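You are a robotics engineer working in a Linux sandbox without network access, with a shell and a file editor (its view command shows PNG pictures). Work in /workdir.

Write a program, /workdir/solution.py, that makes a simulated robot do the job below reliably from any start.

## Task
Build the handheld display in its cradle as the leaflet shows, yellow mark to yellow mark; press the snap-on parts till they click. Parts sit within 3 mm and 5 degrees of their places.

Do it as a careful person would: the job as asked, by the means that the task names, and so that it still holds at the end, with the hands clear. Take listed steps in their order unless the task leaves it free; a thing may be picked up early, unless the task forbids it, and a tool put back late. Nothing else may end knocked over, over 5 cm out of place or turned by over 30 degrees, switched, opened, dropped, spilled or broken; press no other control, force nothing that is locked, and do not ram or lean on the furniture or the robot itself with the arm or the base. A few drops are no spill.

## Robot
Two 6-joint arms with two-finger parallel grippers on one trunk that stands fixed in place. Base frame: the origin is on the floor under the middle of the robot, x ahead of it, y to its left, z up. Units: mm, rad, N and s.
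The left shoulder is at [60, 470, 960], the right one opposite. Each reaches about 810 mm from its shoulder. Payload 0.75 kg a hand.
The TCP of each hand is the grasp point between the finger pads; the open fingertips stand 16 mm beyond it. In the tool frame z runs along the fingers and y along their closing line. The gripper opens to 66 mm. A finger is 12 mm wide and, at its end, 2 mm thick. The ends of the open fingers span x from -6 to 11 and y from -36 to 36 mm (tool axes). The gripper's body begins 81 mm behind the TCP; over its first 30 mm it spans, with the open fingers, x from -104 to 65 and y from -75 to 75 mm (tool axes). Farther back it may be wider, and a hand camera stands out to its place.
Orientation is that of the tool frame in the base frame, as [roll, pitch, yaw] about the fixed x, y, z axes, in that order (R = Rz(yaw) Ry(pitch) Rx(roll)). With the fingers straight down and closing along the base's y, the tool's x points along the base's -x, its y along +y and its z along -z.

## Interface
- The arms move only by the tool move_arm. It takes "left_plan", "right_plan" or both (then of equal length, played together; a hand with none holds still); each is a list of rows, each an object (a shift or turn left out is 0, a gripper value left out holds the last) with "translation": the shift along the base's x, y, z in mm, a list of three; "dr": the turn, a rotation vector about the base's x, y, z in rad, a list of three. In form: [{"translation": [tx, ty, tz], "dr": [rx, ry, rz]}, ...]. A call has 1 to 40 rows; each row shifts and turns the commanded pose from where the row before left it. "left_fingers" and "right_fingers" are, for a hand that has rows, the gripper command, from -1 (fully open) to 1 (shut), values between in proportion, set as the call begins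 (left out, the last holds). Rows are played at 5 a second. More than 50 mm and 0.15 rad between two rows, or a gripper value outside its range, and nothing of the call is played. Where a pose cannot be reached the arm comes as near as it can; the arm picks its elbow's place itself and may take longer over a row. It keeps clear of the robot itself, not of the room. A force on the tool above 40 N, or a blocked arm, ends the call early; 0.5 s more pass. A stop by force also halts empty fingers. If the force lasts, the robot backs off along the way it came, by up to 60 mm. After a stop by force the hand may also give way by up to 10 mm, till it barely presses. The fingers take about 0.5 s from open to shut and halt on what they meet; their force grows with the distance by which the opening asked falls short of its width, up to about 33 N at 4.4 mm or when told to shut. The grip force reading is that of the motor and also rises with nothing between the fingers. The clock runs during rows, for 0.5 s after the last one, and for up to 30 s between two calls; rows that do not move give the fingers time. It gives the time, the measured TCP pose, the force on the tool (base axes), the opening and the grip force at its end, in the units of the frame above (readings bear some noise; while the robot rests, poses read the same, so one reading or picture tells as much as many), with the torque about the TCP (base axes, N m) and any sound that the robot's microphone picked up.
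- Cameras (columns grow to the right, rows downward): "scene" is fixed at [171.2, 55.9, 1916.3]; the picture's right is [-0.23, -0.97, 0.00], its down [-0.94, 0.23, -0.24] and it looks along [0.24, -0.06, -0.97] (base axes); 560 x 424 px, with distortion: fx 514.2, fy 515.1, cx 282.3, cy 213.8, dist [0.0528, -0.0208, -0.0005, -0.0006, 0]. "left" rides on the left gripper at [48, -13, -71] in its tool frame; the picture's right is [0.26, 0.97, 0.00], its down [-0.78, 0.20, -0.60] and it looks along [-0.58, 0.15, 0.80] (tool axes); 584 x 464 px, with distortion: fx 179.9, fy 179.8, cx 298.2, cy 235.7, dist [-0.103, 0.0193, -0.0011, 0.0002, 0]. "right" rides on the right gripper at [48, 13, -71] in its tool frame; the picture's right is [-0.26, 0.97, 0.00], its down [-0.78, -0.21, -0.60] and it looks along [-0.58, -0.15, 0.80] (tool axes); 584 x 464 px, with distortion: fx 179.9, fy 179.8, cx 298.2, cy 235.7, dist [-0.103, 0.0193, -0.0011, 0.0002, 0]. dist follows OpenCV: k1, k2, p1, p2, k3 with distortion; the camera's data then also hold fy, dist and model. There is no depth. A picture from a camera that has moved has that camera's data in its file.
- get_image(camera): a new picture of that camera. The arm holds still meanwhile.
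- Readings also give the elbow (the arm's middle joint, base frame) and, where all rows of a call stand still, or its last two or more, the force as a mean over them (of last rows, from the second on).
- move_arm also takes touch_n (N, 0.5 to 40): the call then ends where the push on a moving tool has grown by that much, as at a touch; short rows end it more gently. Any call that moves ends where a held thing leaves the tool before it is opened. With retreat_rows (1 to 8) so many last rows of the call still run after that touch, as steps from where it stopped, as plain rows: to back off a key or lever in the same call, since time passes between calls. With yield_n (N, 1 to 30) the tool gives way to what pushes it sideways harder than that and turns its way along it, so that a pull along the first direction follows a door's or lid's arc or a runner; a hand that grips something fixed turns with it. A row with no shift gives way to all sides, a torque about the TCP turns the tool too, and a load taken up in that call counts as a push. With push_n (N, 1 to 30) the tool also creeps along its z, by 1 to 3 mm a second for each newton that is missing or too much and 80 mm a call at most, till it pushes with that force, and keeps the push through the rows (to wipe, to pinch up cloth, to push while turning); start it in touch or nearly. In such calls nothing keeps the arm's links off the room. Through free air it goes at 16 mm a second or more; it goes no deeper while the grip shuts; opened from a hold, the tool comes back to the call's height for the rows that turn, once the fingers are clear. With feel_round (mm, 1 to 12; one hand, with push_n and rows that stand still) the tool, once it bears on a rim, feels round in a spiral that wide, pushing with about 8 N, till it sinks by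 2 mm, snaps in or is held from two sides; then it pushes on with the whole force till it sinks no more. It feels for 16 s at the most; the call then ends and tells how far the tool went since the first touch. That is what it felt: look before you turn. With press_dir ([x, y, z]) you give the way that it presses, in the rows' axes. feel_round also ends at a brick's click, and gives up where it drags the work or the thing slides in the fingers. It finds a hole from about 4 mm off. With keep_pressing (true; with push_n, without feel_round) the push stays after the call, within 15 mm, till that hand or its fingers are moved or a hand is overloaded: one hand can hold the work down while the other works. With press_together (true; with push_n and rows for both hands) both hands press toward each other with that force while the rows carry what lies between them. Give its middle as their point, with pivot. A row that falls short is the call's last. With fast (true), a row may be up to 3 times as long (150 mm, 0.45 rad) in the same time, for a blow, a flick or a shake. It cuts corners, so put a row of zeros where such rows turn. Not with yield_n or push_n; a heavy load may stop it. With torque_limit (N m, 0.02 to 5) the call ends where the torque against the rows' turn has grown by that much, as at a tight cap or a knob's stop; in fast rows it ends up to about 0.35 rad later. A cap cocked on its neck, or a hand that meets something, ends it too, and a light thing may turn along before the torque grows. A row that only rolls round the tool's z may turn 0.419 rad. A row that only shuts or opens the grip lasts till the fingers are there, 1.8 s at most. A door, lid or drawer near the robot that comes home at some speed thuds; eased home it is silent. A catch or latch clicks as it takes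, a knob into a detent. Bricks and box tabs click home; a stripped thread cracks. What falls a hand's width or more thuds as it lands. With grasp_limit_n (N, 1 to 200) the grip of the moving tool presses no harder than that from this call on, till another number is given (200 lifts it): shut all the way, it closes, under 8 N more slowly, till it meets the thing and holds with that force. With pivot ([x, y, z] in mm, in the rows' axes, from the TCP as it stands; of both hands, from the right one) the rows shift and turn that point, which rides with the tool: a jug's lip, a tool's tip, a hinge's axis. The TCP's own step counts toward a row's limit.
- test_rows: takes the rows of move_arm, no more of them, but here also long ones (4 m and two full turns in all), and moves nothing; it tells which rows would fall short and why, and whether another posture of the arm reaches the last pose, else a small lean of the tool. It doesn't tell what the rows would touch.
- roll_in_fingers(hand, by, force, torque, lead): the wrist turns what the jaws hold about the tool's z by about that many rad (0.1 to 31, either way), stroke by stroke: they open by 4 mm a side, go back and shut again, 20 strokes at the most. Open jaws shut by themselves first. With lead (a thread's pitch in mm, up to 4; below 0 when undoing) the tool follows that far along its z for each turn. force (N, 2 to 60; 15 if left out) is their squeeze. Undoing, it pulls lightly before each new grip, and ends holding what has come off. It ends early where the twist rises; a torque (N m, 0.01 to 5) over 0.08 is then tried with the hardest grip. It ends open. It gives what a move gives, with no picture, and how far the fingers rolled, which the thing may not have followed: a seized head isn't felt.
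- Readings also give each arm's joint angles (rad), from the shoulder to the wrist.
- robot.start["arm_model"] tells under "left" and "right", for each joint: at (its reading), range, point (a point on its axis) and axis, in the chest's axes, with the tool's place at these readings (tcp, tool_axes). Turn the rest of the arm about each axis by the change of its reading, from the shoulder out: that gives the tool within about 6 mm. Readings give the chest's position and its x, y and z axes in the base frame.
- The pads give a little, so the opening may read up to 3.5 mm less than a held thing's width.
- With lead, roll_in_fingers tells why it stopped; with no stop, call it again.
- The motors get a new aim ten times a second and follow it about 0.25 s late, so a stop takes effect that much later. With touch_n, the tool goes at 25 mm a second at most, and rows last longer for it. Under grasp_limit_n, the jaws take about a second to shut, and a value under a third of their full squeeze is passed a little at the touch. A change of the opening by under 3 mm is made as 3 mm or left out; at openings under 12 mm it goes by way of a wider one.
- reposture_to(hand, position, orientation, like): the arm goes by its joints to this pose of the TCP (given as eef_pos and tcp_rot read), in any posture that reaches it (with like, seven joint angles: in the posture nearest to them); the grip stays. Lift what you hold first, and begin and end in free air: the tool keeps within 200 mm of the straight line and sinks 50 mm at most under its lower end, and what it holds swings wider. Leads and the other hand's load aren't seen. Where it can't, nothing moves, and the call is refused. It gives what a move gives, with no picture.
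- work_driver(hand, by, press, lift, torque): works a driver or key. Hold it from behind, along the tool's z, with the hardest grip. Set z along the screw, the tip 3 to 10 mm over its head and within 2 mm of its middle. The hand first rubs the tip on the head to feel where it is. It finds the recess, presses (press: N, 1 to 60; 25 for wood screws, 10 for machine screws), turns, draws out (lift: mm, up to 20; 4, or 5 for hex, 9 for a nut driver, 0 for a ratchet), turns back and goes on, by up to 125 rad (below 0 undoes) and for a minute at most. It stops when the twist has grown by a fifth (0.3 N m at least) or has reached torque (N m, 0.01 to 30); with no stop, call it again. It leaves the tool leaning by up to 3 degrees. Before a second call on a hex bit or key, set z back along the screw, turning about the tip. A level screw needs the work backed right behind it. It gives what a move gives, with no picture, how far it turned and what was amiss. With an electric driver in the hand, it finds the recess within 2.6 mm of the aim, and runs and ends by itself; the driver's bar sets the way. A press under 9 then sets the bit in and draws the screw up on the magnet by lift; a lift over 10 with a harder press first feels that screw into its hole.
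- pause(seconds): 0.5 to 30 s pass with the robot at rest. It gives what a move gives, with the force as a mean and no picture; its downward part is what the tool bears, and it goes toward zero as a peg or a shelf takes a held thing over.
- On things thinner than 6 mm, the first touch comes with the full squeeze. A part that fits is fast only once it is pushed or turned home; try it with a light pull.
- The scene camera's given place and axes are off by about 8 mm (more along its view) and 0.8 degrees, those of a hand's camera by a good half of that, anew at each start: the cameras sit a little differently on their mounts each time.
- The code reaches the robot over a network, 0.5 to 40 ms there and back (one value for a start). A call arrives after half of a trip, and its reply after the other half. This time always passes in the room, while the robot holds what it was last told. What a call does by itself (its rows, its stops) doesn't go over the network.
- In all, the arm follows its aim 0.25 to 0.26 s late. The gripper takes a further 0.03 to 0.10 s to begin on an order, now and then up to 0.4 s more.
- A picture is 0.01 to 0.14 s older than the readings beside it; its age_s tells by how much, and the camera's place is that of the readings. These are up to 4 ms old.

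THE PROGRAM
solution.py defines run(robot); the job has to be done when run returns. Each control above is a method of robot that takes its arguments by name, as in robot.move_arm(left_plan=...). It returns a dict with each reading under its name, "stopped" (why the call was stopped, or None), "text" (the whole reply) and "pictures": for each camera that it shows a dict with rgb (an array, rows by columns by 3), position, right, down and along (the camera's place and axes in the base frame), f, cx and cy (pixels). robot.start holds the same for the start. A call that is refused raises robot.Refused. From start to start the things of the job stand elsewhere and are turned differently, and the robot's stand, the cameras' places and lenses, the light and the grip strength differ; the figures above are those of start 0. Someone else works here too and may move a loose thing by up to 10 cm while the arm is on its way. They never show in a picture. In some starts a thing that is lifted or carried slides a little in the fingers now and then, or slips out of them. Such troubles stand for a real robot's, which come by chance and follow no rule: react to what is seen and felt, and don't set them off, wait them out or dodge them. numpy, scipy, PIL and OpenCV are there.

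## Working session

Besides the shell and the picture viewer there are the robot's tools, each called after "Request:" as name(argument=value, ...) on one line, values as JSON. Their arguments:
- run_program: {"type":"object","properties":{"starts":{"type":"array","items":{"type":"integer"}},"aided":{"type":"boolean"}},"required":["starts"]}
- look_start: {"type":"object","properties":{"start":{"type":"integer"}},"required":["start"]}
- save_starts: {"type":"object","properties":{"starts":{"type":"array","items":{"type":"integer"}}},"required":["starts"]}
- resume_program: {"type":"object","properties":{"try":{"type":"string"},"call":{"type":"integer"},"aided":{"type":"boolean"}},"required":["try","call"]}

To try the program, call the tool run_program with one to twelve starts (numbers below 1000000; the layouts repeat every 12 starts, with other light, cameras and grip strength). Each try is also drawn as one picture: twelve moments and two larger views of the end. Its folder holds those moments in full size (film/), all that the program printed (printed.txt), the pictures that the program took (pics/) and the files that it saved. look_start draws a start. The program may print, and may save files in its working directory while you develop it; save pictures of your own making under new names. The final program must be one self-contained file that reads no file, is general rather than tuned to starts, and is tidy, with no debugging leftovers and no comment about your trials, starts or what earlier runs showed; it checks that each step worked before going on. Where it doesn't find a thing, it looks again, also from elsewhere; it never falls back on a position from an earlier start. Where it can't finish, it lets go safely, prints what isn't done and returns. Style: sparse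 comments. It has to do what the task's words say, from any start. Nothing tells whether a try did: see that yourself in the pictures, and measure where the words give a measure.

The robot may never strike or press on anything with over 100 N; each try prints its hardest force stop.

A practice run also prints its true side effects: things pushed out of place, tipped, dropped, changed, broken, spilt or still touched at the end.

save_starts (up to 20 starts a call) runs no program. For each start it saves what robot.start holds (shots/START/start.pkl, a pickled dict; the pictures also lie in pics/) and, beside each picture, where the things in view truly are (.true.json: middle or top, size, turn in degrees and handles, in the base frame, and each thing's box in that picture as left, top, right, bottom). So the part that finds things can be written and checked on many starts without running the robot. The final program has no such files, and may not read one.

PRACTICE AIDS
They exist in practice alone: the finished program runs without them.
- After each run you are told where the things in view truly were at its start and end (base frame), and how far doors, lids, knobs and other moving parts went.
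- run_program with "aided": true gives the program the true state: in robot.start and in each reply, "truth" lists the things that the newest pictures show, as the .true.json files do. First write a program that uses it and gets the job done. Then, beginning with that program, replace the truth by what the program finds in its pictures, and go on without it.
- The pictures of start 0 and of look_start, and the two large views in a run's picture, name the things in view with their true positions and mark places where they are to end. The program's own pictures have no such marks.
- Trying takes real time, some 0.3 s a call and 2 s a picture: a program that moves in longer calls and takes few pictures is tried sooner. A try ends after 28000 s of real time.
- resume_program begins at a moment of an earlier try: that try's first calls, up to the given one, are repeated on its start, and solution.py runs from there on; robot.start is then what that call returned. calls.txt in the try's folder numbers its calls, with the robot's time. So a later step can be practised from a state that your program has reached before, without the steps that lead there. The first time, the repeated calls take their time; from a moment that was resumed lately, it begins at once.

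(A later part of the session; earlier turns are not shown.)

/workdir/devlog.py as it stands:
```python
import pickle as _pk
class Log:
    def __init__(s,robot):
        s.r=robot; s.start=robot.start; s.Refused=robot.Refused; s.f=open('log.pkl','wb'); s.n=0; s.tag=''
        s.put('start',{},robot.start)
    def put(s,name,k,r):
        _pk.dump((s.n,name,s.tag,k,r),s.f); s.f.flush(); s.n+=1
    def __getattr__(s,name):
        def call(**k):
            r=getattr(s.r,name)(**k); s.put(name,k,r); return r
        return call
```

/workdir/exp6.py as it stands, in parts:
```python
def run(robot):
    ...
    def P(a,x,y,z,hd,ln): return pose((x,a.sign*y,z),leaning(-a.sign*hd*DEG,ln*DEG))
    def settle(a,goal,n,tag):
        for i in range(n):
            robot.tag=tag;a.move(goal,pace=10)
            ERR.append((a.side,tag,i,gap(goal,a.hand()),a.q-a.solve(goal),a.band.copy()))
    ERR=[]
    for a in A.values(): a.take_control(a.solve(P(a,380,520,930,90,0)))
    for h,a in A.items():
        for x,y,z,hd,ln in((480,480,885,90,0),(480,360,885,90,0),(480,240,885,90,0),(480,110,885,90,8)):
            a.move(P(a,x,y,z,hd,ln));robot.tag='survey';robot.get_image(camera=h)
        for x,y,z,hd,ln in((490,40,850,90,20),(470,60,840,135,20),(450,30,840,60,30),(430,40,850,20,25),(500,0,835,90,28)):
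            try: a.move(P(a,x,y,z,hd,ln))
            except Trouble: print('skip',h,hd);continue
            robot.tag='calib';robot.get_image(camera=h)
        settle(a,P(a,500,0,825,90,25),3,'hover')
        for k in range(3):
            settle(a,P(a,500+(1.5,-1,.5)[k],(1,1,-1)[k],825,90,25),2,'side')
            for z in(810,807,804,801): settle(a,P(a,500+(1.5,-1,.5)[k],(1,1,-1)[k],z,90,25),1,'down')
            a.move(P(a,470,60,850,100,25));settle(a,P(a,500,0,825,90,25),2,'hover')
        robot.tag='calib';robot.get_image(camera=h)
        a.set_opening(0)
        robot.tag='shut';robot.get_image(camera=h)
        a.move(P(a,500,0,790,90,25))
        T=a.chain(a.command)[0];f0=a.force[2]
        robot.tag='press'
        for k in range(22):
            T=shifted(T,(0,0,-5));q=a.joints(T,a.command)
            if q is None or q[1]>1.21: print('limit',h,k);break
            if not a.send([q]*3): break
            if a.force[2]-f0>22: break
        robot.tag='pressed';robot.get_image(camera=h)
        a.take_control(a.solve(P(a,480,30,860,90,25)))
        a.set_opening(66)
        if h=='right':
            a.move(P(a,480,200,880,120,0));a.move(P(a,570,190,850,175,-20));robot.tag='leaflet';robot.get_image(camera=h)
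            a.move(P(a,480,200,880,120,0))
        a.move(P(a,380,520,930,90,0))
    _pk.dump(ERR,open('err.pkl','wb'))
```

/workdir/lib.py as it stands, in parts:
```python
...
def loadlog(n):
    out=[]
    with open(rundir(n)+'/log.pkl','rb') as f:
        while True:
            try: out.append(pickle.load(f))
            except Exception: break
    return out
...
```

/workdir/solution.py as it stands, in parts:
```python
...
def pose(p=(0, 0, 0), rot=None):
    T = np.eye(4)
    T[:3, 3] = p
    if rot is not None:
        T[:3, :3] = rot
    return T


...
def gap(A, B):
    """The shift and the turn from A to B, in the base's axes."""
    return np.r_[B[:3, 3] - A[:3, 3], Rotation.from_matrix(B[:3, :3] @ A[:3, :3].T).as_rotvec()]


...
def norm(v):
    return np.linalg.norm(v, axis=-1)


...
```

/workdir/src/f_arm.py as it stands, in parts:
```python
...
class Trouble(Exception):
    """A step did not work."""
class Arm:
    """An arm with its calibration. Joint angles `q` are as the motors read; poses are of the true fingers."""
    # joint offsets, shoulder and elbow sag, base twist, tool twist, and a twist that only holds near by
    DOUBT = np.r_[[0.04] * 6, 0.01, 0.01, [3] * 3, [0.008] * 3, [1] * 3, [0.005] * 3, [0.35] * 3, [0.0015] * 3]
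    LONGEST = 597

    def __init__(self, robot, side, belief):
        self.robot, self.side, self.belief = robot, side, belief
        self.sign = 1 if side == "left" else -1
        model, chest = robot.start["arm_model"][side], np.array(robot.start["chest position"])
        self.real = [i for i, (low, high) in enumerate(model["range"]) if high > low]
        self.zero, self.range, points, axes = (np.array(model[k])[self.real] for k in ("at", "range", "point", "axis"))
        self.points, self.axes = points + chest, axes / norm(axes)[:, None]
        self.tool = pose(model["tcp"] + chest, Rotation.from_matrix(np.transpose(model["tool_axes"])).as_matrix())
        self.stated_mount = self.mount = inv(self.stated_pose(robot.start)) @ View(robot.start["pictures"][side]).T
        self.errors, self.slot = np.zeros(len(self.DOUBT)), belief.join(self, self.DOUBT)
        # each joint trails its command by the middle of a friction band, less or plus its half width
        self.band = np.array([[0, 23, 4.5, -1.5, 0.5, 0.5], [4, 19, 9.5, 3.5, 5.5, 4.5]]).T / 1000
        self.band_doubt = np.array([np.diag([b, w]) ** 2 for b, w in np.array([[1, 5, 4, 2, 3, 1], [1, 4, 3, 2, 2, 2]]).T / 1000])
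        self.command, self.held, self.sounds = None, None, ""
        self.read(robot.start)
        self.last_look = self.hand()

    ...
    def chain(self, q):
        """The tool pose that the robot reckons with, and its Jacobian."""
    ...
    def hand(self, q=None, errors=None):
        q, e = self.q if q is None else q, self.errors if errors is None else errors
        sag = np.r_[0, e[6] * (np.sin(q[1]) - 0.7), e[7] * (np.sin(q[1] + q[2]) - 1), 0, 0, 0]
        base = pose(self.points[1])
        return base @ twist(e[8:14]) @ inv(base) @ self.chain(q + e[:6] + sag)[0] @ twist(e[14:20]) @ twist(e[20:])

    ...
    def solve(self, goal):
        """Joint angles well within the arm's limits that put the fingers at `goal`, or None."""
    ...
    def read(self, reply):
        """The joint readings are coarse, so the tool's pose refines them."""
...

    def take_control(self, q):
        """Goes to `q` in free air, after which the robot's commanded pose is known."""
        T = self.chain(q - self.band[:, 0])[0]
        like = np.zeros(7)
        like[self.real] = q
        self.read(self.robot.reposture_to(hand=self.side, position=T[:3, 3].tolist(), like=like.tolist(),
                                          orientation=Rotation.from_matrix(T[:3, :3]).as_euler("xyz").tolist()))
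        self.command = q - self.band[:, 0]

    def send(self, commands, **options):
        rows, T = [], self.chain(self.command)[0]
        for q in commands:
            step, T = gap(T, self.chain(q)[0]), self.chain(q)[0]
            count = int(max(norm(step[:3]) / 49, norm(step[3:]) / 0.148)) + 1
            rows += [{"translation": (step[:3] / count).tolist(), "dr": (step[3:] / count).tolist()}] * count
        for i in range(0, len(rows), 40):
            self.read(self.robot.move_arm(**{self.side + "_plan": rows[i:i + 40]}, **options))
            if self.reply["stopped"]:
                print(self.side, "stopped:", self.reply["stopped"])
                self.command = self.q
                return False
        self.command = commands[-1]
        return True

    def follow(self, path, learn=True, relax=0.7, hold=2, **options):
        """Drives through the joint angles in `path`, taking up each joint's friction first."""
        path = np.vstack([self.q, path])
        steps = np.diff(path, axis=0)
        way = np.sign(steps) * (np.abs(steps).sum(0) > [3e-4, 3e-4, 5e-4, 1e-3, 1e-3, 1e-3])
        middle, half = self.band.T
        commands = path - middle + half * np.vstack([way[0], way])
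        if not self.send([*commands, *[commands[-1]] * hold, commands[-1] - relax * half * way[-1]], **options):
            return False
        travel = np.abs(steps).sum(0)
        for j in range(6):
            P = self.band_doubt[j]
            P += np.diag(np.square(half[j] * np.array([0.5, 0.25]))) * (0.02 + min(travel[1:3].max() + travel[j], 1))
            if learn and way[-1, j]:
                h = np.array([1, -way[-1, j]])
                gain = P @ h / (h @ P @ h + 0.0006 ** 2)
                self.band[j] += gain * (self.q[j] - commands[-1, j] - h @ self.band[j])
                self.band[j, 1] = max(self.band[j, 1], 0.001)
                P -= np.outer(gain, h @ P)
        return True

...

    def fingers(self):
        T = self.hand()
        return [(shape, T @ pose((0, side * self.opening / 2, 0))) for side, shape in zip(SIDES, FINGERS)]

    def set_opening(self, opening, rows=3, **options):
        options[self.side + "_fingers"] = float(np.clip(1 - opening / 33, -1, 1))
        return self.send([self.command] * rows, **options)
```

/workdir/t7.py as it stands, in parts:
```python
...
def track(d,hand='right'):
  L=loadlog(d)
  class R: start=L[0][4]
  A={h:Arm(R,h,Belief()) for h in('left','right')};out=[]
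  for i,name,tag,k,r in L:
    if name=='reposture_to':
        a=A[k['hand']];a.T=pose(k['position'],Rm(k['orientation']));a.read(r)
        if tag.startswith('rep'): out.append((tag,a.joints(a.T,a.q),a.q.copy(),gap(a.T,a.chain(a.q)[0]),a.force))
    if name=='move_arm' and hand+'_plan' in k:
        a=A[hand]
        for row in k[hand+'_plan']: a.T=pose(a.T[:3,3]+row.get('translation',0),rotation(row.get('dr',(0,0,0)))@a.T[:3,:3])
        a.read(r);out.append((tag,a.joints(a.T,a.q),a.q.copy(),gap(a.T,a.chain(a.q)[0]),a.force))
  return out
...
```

```bash
cd /workdir; python3 t7.py runs/013_start108; tail -5 runs/013_start108/calls.txt | cut -c1-200; python3 - <<'E'
from t7 import *
D=track('runs/013_start108')
for tag in ('tz','tzr','tzR','tzRR','piv','rep'):
    for par in(0,1):
        X=[d for d in D if d[0]==tag][2+par::2]
        print(tag,par,np.mean([d[2]-d[1] for d in X],0)*1e3,np.std([d[2]-d[1] for d in X],0)*1e3,(np.std([d[3] for d in X],0)*[1,1,1,1e3,1e3,1e3]).round(2).tolist())
E
```

```text
151 201.7 s reposture_to
152 202.4 s reposture_to
153 203.1 s reposture_to
154 203.8 s reposture_to
155 204.6 s reposture_to
tz 0 [ 0.5 32.2 16.5  2.4 -5.3 -4.1] [0.4 0.3 6.  0.3 3.5 1.4] [0.52, 0.2, 2.08, 1.82, 1.98, 0.81]
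tz 1 [ 0.4 19.6  0.8 -2.8  4.4  1.4] [0.4 0.4 4.  0.5 1.6 0.6] [0.5, 0.38, 1.44, 1.51, 2.04, 0.32]
tzr 0 [-0.3 29.8 13.8  2.1 -3.8 -1.6] [0.1 0.4 2.3 0.2 1.2 0.9] [0.23, 0.12, 0.74, 0.77, 1.01, 0.56]
tzr 1 [-0.3 18.1 -1.8 -3.5  5.1  2.3] [0.2 0.5 3.  0.6 1.1 0.8] [0.4, 0.33, 1.01, 1.42, 1.69, 0.56]
tzR 0 [ 2.5 15.5 19.8 -3.5 -7.9 -0.4] [ 0.5  0.6 11.5  1.1  6.9  2.7] [0.72, 0.4, 3.83, 3.43, 3.87, 1.74]
tzR 1 [-1.8 32.  -0.6 -3.5  6.4  1.1] [0.3 0.7 5.8 2.1 3.7 1.9] [0.58, 0.28, 1.38, 1.17, 2.26, 1.18]Traceback (most recent call last):
  File "/workdir/t7.py", line 19, in <module>
    D=track(sys.argv[1]);c=np.array([d[1] for d in D]);q=np.array([d[2] for d in D]);g=np.array([d[3] for d in D])
                           ~~~~~~~~^^^^^^^^^^^^^^^^^^^
ValueError: setting an array element with a sequence. The requested array has an inhomogeneous shape after 1 dimensions. The detected shape was (153,) + inhomogeneous part.
Traceback (most recent call last):
  File "<stdin>", line 6, in <module>
TypeError: unsupported operand type(s) for -: 'float' and 'NoneType'
```

View /workdir/tmp/a.png

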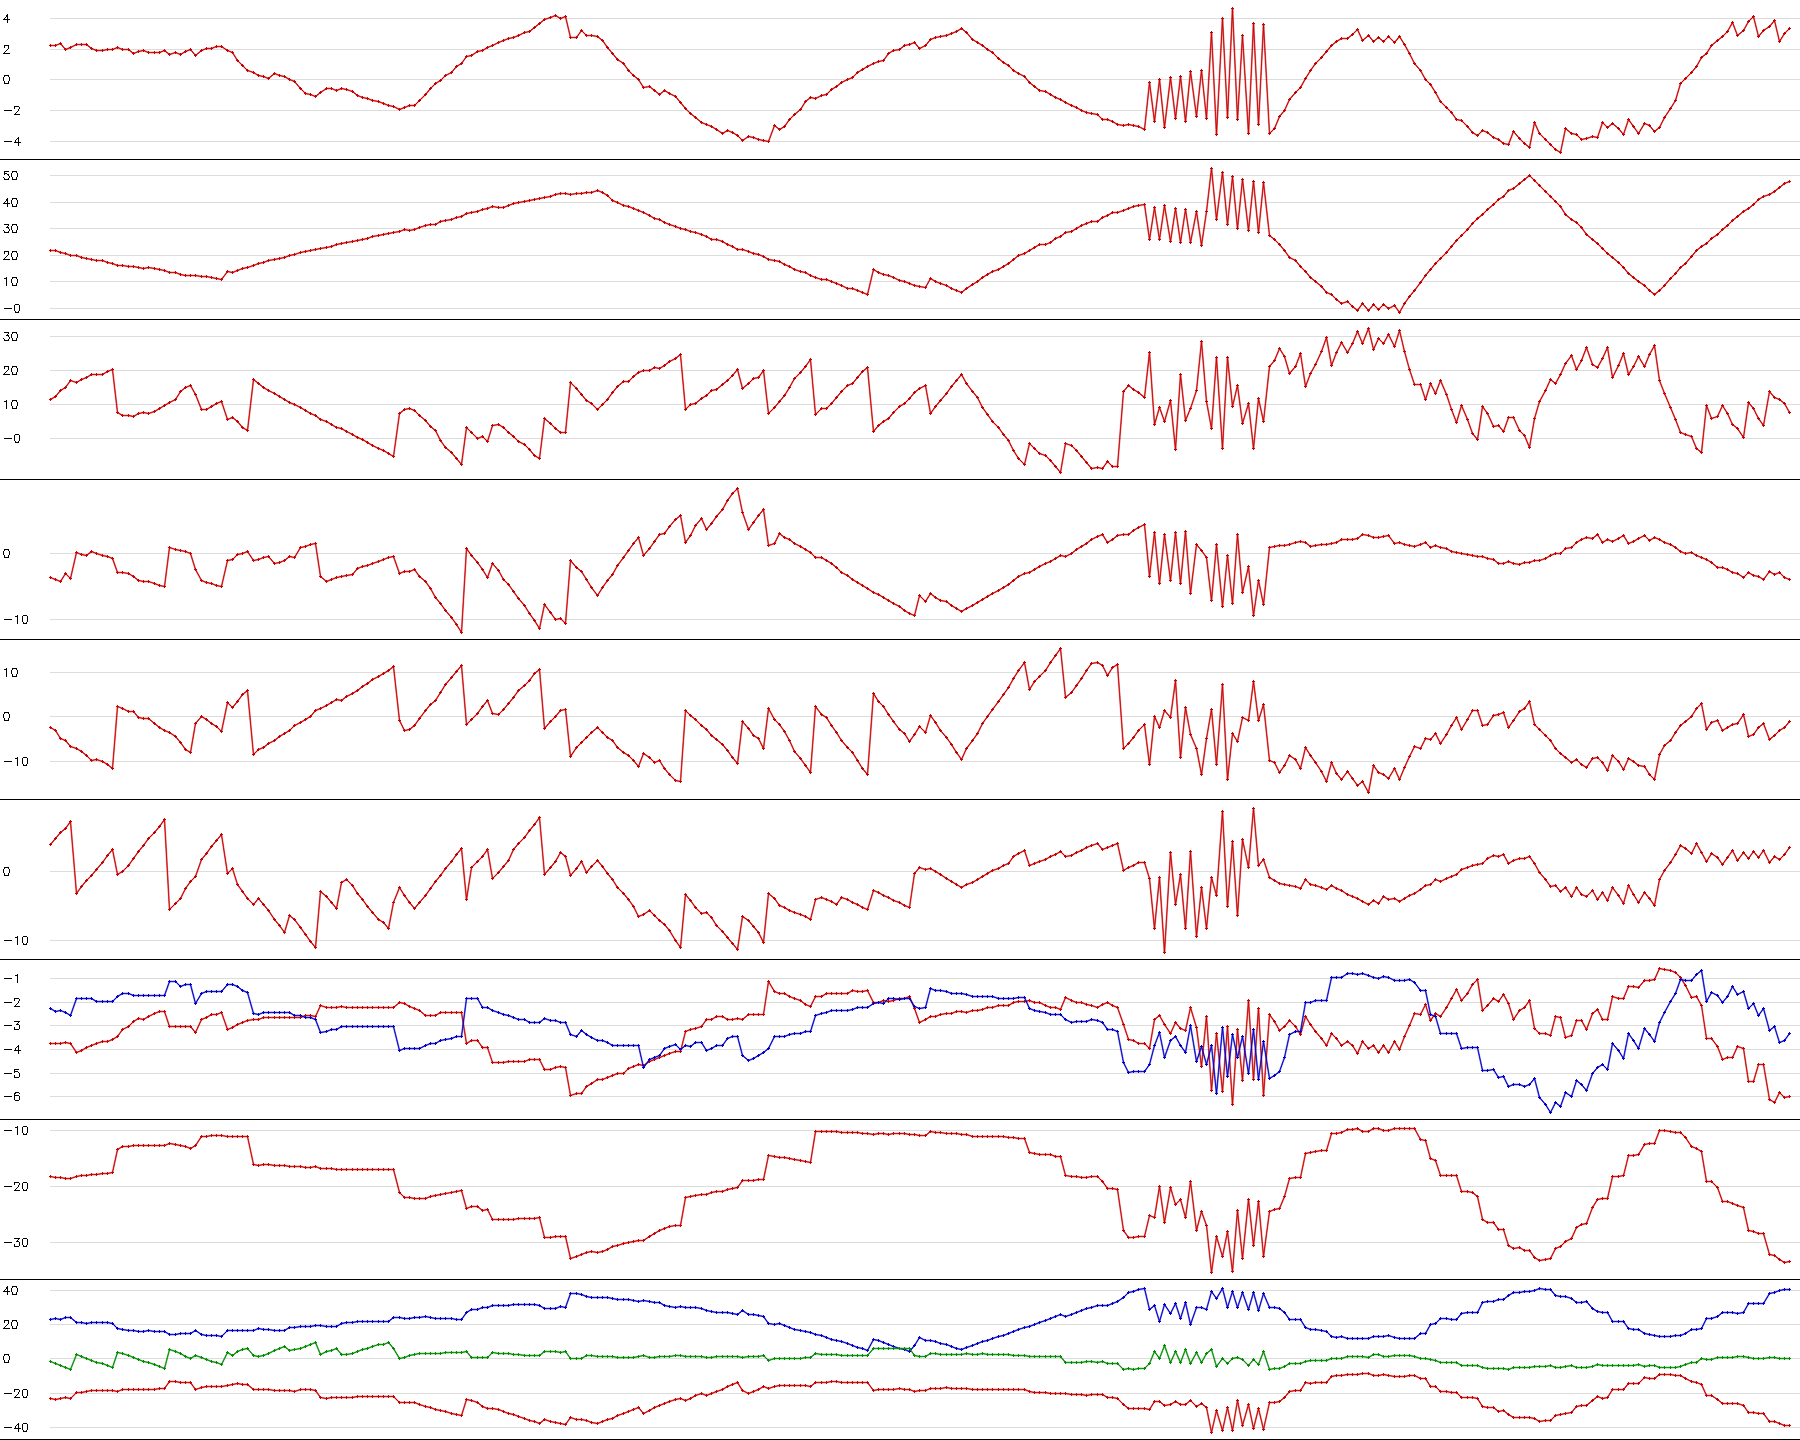

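```bash
cd /workdir; sed -i "s/out.append((tag,a.joints(a.T,a.q),a.q.copy()/out.append((tag,(lambda v:a.q if v is None else v)(a.joints(a.T,a.q)),a.q.copy()/g" t7.py; python3 t7.py runs/013_start108;  python3 - <<'E'
from t7 import *
D=track('runs/013_start108')
for tag in ('tzRR','piv','rep'):
    for par in(0,1):
        X=[d for d in D if d[0]==tag][2+par::2]
        print(tag,par,np.mean([d[2]-d[1] for d in X],0)*1e3,np.std([d[2]-d[1] for d in X],0)*1e3,(np.std([d[3] for d in X],0)*[1,1,1,1e3,1e3,1e3]).round(2).tolist())
print(loadlog('runs/013_start108')[-1][4]['text'][:200])
E
```

```text
[(0, ''), (1, 'tz'), (13, 'tzr'), (25, 'tzR'), (37, 'tzRR'), (49, 'piv'), (61, 'rep'), (73, 'rep5'), (113, 'rep3')]
tzRR 0 [0. 0. 0. 0. 0. 0.] [0. 0. 0. 0. 0. 0.] [0.35, 0.31, 0.42, 1.98, 1.31, 1.5]
tzRR 1 [-2.7 50.2 11.9 -0.5 -3.7 -2.9] [1.3 4.4 8.7 1.7 5.2 2.4] [0.6, 0.73, 0.57, 1.94, 1.41, 2.51]
piv 0 [  2.6  16.8  48.3  -2.2 -24.6  -2.4] [0.3 2.3 4.7 0.7 3.9 2.4] [0.22, 0.24, 1.08, 1.71, 1.8, 1.76]
piv 1 [-2.2 32.9 18.9 -1.2 -9.2 -2. ] [0.2 1.6 7.4 1.5 5.9 2.7] [0.46, 0.32, 2.36, 1.15, 1.37, 1.05]
rep 0 [-0.8 53.4  0.4 -3.8 -4.7 -3.3] [0.3 2.  3.9 0.6 4.5 1.2] [0.46, 0.36, 0.35, 2.05, 1.97, 2.61]
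rep 1 [-0.9  6.  14.3 -2.5  4.3  3.3] [0.3 2.3 5.1 0.7 4.4 1.7] [0.29, 0.21, 0.25, 1.19, 2.2, 0.81]
clock: 204.6
left_eef_pos: [380.7, 519.6, 933.7]
left_tcp_rot: [-3.131, 0.002, -1.572]
left_contact_force: [0.8, 0.1, 0.7]
left_ft_torque: [0.01, -0.01, 0.0]
left_gripper_width: 66.0
left_grip_force: 
```

View /workdir/tmp/a.png

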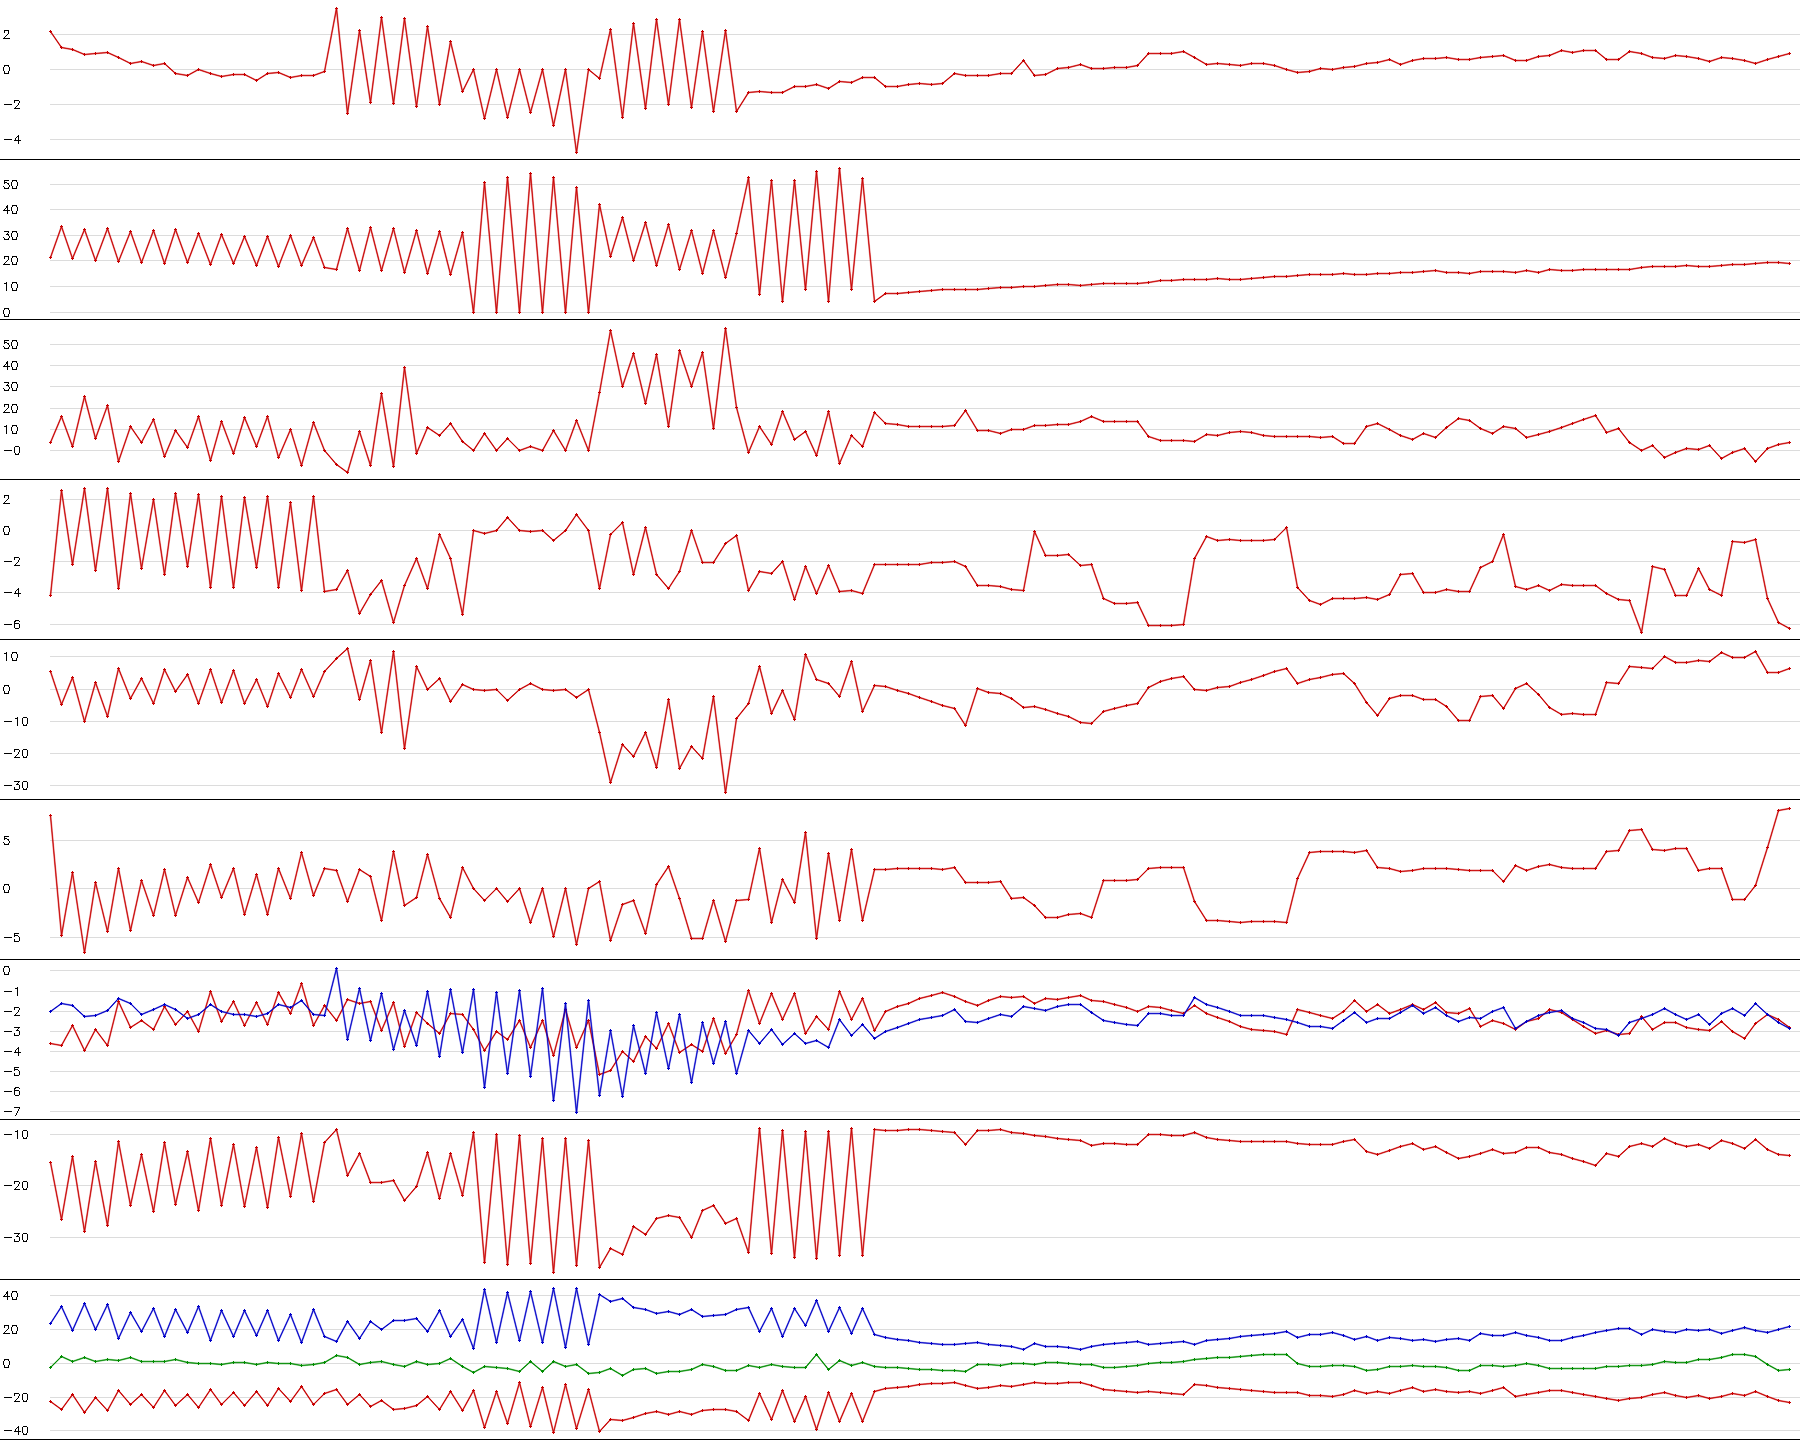

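```bash
cd /workdir
python3 - <<'E'
s=open('/workdir/src/f_arm.py').read()
old=s[s.index("        # each joint trails"):s.index("        self.command, self.held")]
s=s.replace(old,'''        self.trail, self.shoulder_play = np.array([0, 5, 7, -1, 0, 0]) / 1000, 0.045
        self.way = np.zeros(6)
''')
old=s[s.index("    def take_control"):s.index("    def send(")]
s=s.replace(old,'''    def lag(self, q, way):
        """How far the joints rest from their command after turning the given way."""
        lag = self.trail - self.FRICTION * way
        lag[1] += self.shoulder_play * self.load(q) * (1 - way[1]) / 2
        return lag

    @staticmethod
    def load(q):
        return 0.2 + 0.45 * np.sin(q[1] + 0.2) + 0.35 * np.sin(q[1] + q[2])

    def take_control(self, q):
        """Goes to `q` in free air, after which the robot's commanded pose is known."""
        self.aim, self.command = q, q - self.lag(q, self.way)
        T, like = self.chain(self.command)[0], np.zeros(7)
        like[self.real] = q
        self.read(self.robot.reposture_to(hand=self.side, position=T[:3, 3].tolist(), like=like.tolist(),
                                          orientation=Rotation.from_matrix(T[:3, :3]).as_euler("xyz").tolist()))

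''')
old=s[s.index("    def follow("):s.index("    def fingers(")]
s=s.replace(old,'''    def follow(self, path, learn=0.6, **options):
        """Drives through the joint angles in `path`, with each joint's friction taken up ahead."""
        self.aim = np.r_[self.q[0], self.aim[1:]]
        self.way[0] = 0
        commands = []
        for q in path:
            way = np.clip(self.way + (q - self.aim) / self.REVERSAL, -1, 1)
            if abs(way[1] - self.way[1]) > 0.5:
                commands.append(self.aim - self.lag(self.aim, way))
            self.aim, self.way = q, way
            commands.append(q - self.lag(q, way))
        if not self.send([*commands, commands[-1]], **options):
            return False
        J = self.chain(self.q)[1] / np.array([0.4] * 3 + [0.006] * 3)[:, None]
        miss = learn * np.linalg.solve(J.T @ J + np.diag(self.SCATTER ** -2), J.T @ J @ (self.q - self.aim))
        if self.way[1] < 0.9:
            self.shoulder_play += 0.6 * learn * (self.q - self.aim)[1] * (self.way[1] < -0.9)
            miss *= [0, 0, 0.2, 0.2, 0.2, 0.2]
        self.trail += miss * [0.3, 1, 1, 1, 1, 1]
        return True

    def move(self, goal, pace=30, **options):
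        """Moves the fingers to `goal`, at `pace` mm a row, their height changing evenly."""
        q = self.solve(goal)
        if q is None:
            raise Trouble("a pose is out of reach")
        if norm(gap(self.hand(self.aim), self.hand())[:3]) > 4:
            self.aim = self.q
        start = self.hand(self.aim)
        count = int(1.4 * max(norm(gap(start, goal)[:3]) / pace, np.abs(q - self.aim).max() / 0.1)) + 1
        path = []
        for s in (1 - np.cos(np.arange(1, count + 1) * np.pi / count)) / 2:
            between = self.aim + s * (q - self.aim)
            if count > 3:
                rise = start[2, 3] + s * (goal[2, 3] - start[2, 3]) - self.hand(between)[2, 3]
                bend = np.array([0, 1, 0, 0, -1, 0])
                between = between + bend * rise / (self.chain(between)[1][2] @ bend)
            path.append(between)
        return self.follow(path, **options)

''')
s=s.replace("    LONGEST = 597\n",'''    LONGEST = 597
    FRICTION = np.array([2.6, 0, 6, 2.7, 4.5, 2.5]) / 1000
    REVERSAL = np.array([0.8, 0.5, 3, 2, 2, 2]) / 1000
    SCATTER = np.array([1.5, 2, 2, 2.5, 3, 3]) / 1000
''')
s=s.replace("self.command = self.q\n","self.command = self.aim = self.q\n")
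open('/workdir/src/f_arm.py','w').write(s)
s=open('/workdir/exp6.py').read()
s=s.replace("a.q-a.solve(goal),a.band.copy())","a.q-a.solve(goal),np.c_[a.trail,a.way/1000],a.shoulder_play)")
old=s[s.index("        settle(a,P(a,500,0,825,90,25),3,'hover')"):s.index("        robot.tag='calib';robot.get_image(camera=h)\n        a.set_opening(0)")]
s=s.replace(old,'''        for k,(x,y,hd,ln) in enumerate(((500,0,90,25),(500,10,90,30),(470,-10,60,30))):
            settle(a,P(a,x-30,y+60,860,hd+10,ln),1,'up')
            settle(a,P(a,x,y,845,hd,ln),1,'over')
            settle(a,P(a,x,y,825,hd,ln),1,'hover')
            for z in(812,808,805,802,800,798): settle(a,P(a,x+(1.5,-1,.5)[k],y+(1,1,-1)[k],z,hd,ln),1,'down')
            settle(a,P(a,x+(1.5,-1,.5)[k],y+(1,1,-1)[k],808,hd,ln),1,'lift')
            settle(a,P(a,x,y,840,hd,ln),1,'lift2')
        a.move(P(a,500,0,825,90,25))
''')
old=s[s.index("        a.move(P(a,500,0,790,90,25))"):s.index("        a.set_opening(66)")]
s=s.replace(old,"        a.move(P(a,480,30,870,90,25))\n")
open('/workdir/exp6.py','w').write(s)
E
cat src/a_* src/b_* src/c_* src/d_* src/e_* src/f_* devlog.py exp6.py > solution.py; cat > t2.py <<'E'
from devtools import *
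import sys
np.set_printoptions(precision=1,suppress=True,linewidth=200)
S={}
for d in sorted(glob.glob(sys.argv[1])):
  E=pickle.load(open(d+'/err.pkl','rb'));n=0
  for h,tag,i,g,dq,band,play in E:
    if len(sys.argv)>2: print(h[0],tag.ljust(6),i,g[:3].round(2),g[3:]*1000,dq*1000,band[:,0]*1000,band[:,1]*1000,'%.0f'%(play*1000))
    n=n+1 if tag=='down' else 0
    s=1 if h=='right' else -1
    S.setdefault(tag+(str(n) if n else ''),[]).append(np.r_[(g[0]+s*g[1])*.707,(g[0]-s*g[1])*.707,g[2],g[3:]*1000])
  print(d[-3:],[(h[0],round(p*1000),(b[:,0]*1000).round().tolist()) for h,t,i,g,dq,b,p in E if t=='lift2'][2::3])
np.set_printoptions(precision=2)
for k,v in S.items(): print(k,np.mean(v,0),np.std(v,0))
E
```

```text
(no output)
```

Request:
run_program(starts=[108,109,110,111])

```text
start 108: the program ran to its end; ended at 230 s after 126 calls; force stops 0; side effects: none; picture: runs/014_start108/film.png
truly, at the start (base frame, mm): back shell middle [356.0, -126.0, 752.0], turned -111.0 degrees; round speaker middle [441.0, -402.0, 745.0], turned -122.0 degrees; white spacer middle [631.0, -244.0, 752.0], turned -87.0 degrees; white spacer middle [634.0, -296.0, 752.0], turned -87.0 degrees; white spacer middle [636.0, -348.0, 752.0], turned -87.0 degrees; white spacer middle [639.0, -400.0, 752.0], turned -87.0 degrees; circuit board middle [342.0, 342.0, 771.0], turned -100.0 degrees; light guide middle [434.0, 365.0, 758.0], turned -105.0 degrees; diffuser middle [414.0, 275.0, 757.0], turned -102.0 degrees; black screen middle [395.0, 185.0, 758.0], turned -99.0 degrees; battery middle [372.0, -347.0, 745.0], turned -84.0 degrees; backlight frame middle [311.0, 200.0, 763.0], turned -102.0 degrees; steel bezel middle [497.0, 257.0,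 756.0], turned -102.0 degrees; front cover middle [475.0, -222.0, 751.0], turned -102.0 degrees; red key cap middle [681.0, -241.0, 752.0], turned -87.0 degrees; yellow key cap middle [684.0, -293.0, 752.0], turned -87.0 degrees
truly, at the end (base frame, mm): back shell middle [356.0, -126.0, 752.0], turned -111.0 degrees; round speaker middle [441.0, -402.0, 745.0], turned -122.0 degrees; circuit board middle [342.0, 342.0, 771.0], turned -100.0 degrees; light guide middle [434.0, 365.0, 758.0], turned -105.0 degrees; diffuser middle [414.0, 275.0, 757.0], turned -102.0 degrees; black screen middle [395.0, 185.0, 758.0], turned -99.0 degrees; battery middle [372.0, -347.0, 745.0], turned -84.0 degrees; backlight frame middle [311.0, 200.0, 763.0], turned -102.0 degrees; steel bezel middle [497.0, 257.0, 756.0], turned -102.0 degrees; front cover middle [475.0, -222.0, 751.0], turned -102.0 degrees; black wheel cap middle [689.0, -397.0, 754.0], turned -87.0 degrees; panel holder middle [414.0, 275.0, 748.0], turned -102.0 degrees; tare key middle [409.0, -852.0, 791.0], slid to -0.0 (shut 0.0, open 2.0); peg holder middle [660.0, -320.0, 745.0], turned -87.0 degrees; bench scale middle [335.0, -910.0, 778.0], turned 90.0 degrees
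truly, parts that move: tare key slides from 0 (shut) to 2 (open) mm: -0 at the start, -0 to -0 on the way, -0 at the end

start 109: the program ran to its end; ended at 230 s after 126 calls; force stops 0; side effects: none; picture: runs/014_start109/film.png
truly, at the start (base frame, mm): back shell middle [367.0, -188.0, 752.0], turned -75.0 degrees; round speaker middle [514.0, -385.0, 745.0], turned -105.0 degrees; white spacer middle [628.0, -217.0, 752.0], turned -86.0 degrees; white spacer middle [631.0, -269.0, 752.0], turned -86.0 degrees; white spacer middle [634.0, -320.0, 752.0], turned -86.0 degrees; white spacer middle [637.0, -372.0, 752.0], turned -86.0 degrees; circuit board middle [401.0, 339.0, 771.0], turned -74.0 degrees; light guide middle [474.0, 400.0, 758.0], turned -79.0 degrees; diffuser middle [496.0, 311.0, 757.0], turned -76.0 degrees; black screen middle [518.0, 221.0, 758.0], turned -73.0 degrees; battery middle [462.0, -358.0, 745.0], turned -94.0 degrees; backlight frame middle [436.0, 198.0, 763.0], turned -76.0 degrees; steel bezel middle [578.0, 331.0, 756.0], turned -76.0 degrees; front cover middle [525.0, -208.0, 751.0], turned -97.0 degrees; red key cap middle [677.0, -213.0, 752.0], turned -86.0 degrees; yellow key cap middle [681.0, -265.0, 752.0], turned -86.0 degrees
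truly, at the end (base frame, mm): back shell middle [367.0, -188.0, 752.0], turned -75.0 degrees; round speaker middle [514.0, -385.0, 745.0], turned -105.0 degrees; white spacer middle [628.0, -217.0, 752.0], turned -86.0 degrees; white spacer middle [631.0, -269.0, 752.0], turned -86.0 degrees; white spacer middle [634.0, -320.0, 752.0], turned -86.0 degrees; white spacer middle [637.0, -372.0, 752.0], turned -86.0 degrees; circuit board middle [401.0, 339.0, 771.0], turned -74.0 degrees; light guide middle [474.0, 400.0, 758.0], turned -79.0 degrees; diffuser middle [496.0, 311.0, 757.0], turned -76.0 degrees; black screen middle [518.0, 221.0, 758.0], turned -73.0 degrees; battery middle [462.0, -358.0, 745.0], turned -94.0 degrees; backlight frame middle [436.0, 198.0, 763.0], turned -76.0 degrees; steel bezel middle [578.0, 331.0, 756.0], turned -76.0 degrees; front cover middle [525.0, -208.0, 751.0], turned -97.0 degrees; red key cap middle [677.0, -213.0, 752.0], turned -86.0 degrees; yellow key cap middle [681.0, -265.0, 752.0], turned -86.0 degrees

start 110: the program ran to its end; ended at 232 s after 126 calls; force stops 0; side effects: none; picture: runs/014_start110/film.png
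truly, at the start (base frame, mm): back shell middle [398.0, -260.0, 752.0], turned -73.0 degrees; round speaker middle [557.0, -339.0, 745.0], turned -88.0 degrees; white spacer middle [611.0, -257.0, 752.0], turned -87.0 degrees; white spacer middle [614.0, -309.0, 752.0], turned -87.0 degrees; white spacer middle [617.0, -361.0, 752.0], turned -87.0 degrees; white spacer middle [619.0, -413.0, 752.0], turned -87.0 degrees; circuit board middle [398.0, 345.0, 771.0], turned -71.0 degrees; light guide middle [467.0, 410.0, 758.0], turned -76.0 degrees; diffuser middle [494.0, 322.0, 757.0], turned -73.0 degrees; black screen middle [520.0, 233.0, 758.0], turned -70.0 degrees; battery middle [456.0, -430.0, 745.0], turned -109.0 degrees; backlight frame middle [439.0, 206.0, 763.0], turned -73.0 degrees; steel bezel middle [575.0, 346.0, 756.0], turned -73.0 degrees; front cover middle [517.0, -217.0, 751.0], turned -70.0 degrees; red key cap middle [661.0, -255.0, 752.0], turned -87.0 degrees; yellow key cap middle [664.0, -307.0, 752.0], turned -87.0 degrees
truly, at the end (base frame, mm): back shell middle [398.0, -260.0, 752.0], turned -73.0 degrees; white spacer middle [611.0, -257.0, 752.0], turned -87.0 degrees; white spacer middle [614.0, -309.0, 752.0], turned -87.0 degrees; circuit board middle [398.0, 345.0, 771.0], turned -71.0 degrees; light guide middle [467.0, 410.0, 758.0], turned -76.0 degrees; diffuser middle [494.0, 322.0, 757.0], turned -73.0 degrees; black screen middle [520.0, 233.0, 758.0], turned -70.0 degrees; battery middle [456.0, -430.0, 745.0], turned -109.0 degrees; backlight frame middle [439.0, 206.0, 763.0], turned -73.0 degrees; steel bezel middle [575.0, 346.0, 756.0], turned -73.0 degrees; front cover middle [517.0, -217.0, 751.0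], turned -70.0 degrees; red key cap middle [661.0, -255.0, 752.0], turned -87.0 degrees; yellow key cap middle [664.0, -307.0, 752.0], turned -87.0 degrees; green key cap middle [666.0, -359.0, 752.0], turned -87.0 degrees; black wheel cap middle [669.0, -411.0, 754.0], turned -87.0 degrees; panel holder middle [494.0, 322.0, 748.0], turned -73.0 degrees

start 111: the program ran to its end; ended at 230 s after 126 calls; force stops 0; side effects: none; picture: runs/014_start111/film.png
truly, at the start (base frame, mm): back shell middle [368.0, -240.0, 752.0], turned -99.0 degrees; round speaker middle [489.0, -441.0, 745.0], turned -77.0 degrees; white spacer middle [614.0, -240.0, 752.0], turned -89.0 degrees; white spacer middle [615.0, -292.0, 752.0], turned -89.0 degrees; white spacer middle [616.0, -344.0, 752.0], turned -89.0 degrees; white spacer middle [617.0, -396.0, 752.0], turned -89.0 degrees; circuit board middle [440.0, 408.0, 771.0], turned -109.0 degrees; light guide middle [534.0, 417.0, 758.0], turned -114.0 degrees; diffuser middle [502.0, 331.0, 757.0], turned -111.0 degrees; black screen middle [470.0, 245.0, 758.0], turned -108.0 degrees; battery middle [378.0, -370.0, 745.0], turned -73.0 degrees; backlight frame middle [389.0, 272.0, 763.0], turned -111.0 degrees; steel bezel middle [582.0, 301.0, 756.0], turned -111.0 degrees; front cover middle [519.0, -223.0, 751.0], turned -104.0 degrees; red key cap middle [664.0, -239.0, 752.0], turned -89.0 degrees; yellow key cap middle [665.0, -291.0, 752.0], turned -89.0 degrees
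truly, at the end (base frame, mm): back shell middle [368.0, -240.0, 752.0], turned -99.0 degrees; round speaker middle [489.0, -441.0, 745.0], turned -77.0 degrees; white spacer middle [614.0, -240.0, 752.0], turned -89.0 degrees; white spacer middle [615.0, -292.0, 752.0], turned -89.0 degrees; white spacer middle [616.0, -344.0, 752.0], turned -89.0 degrees; white spacer middle [617.0, -396.0, 752.0], turned -89.0 degrees; circuit board middle [440.0, 408.0, 771.0], turned -109.0 degrees; light guide middle [534.0, 417.0, 758.0], turned -114.0 degrees; diffuser middle [502.0, 331.0, 757.0], turned -111.0 degrees; black screen middle [470.0, 245.0, 758.0], turned -108.0 degrees; battery middle [378.0, -370.0, 745.0], turned -73.0 degrees; backlight frame middle [389.0, 272.0, 763.0], turned -111.0 degrees; steel bezel middle [582.0, 301.0, 756.0], turned -111.0 degrees; front cover middle [519.0, -223.0, 751.0], turned -104.0 degrees; red key cap middle [664.0, -239.0, 752.0], turned -89.0 degrees; yellow key cap middle [665.0, -291.0, 752.0], turned -89.0 degrees
```

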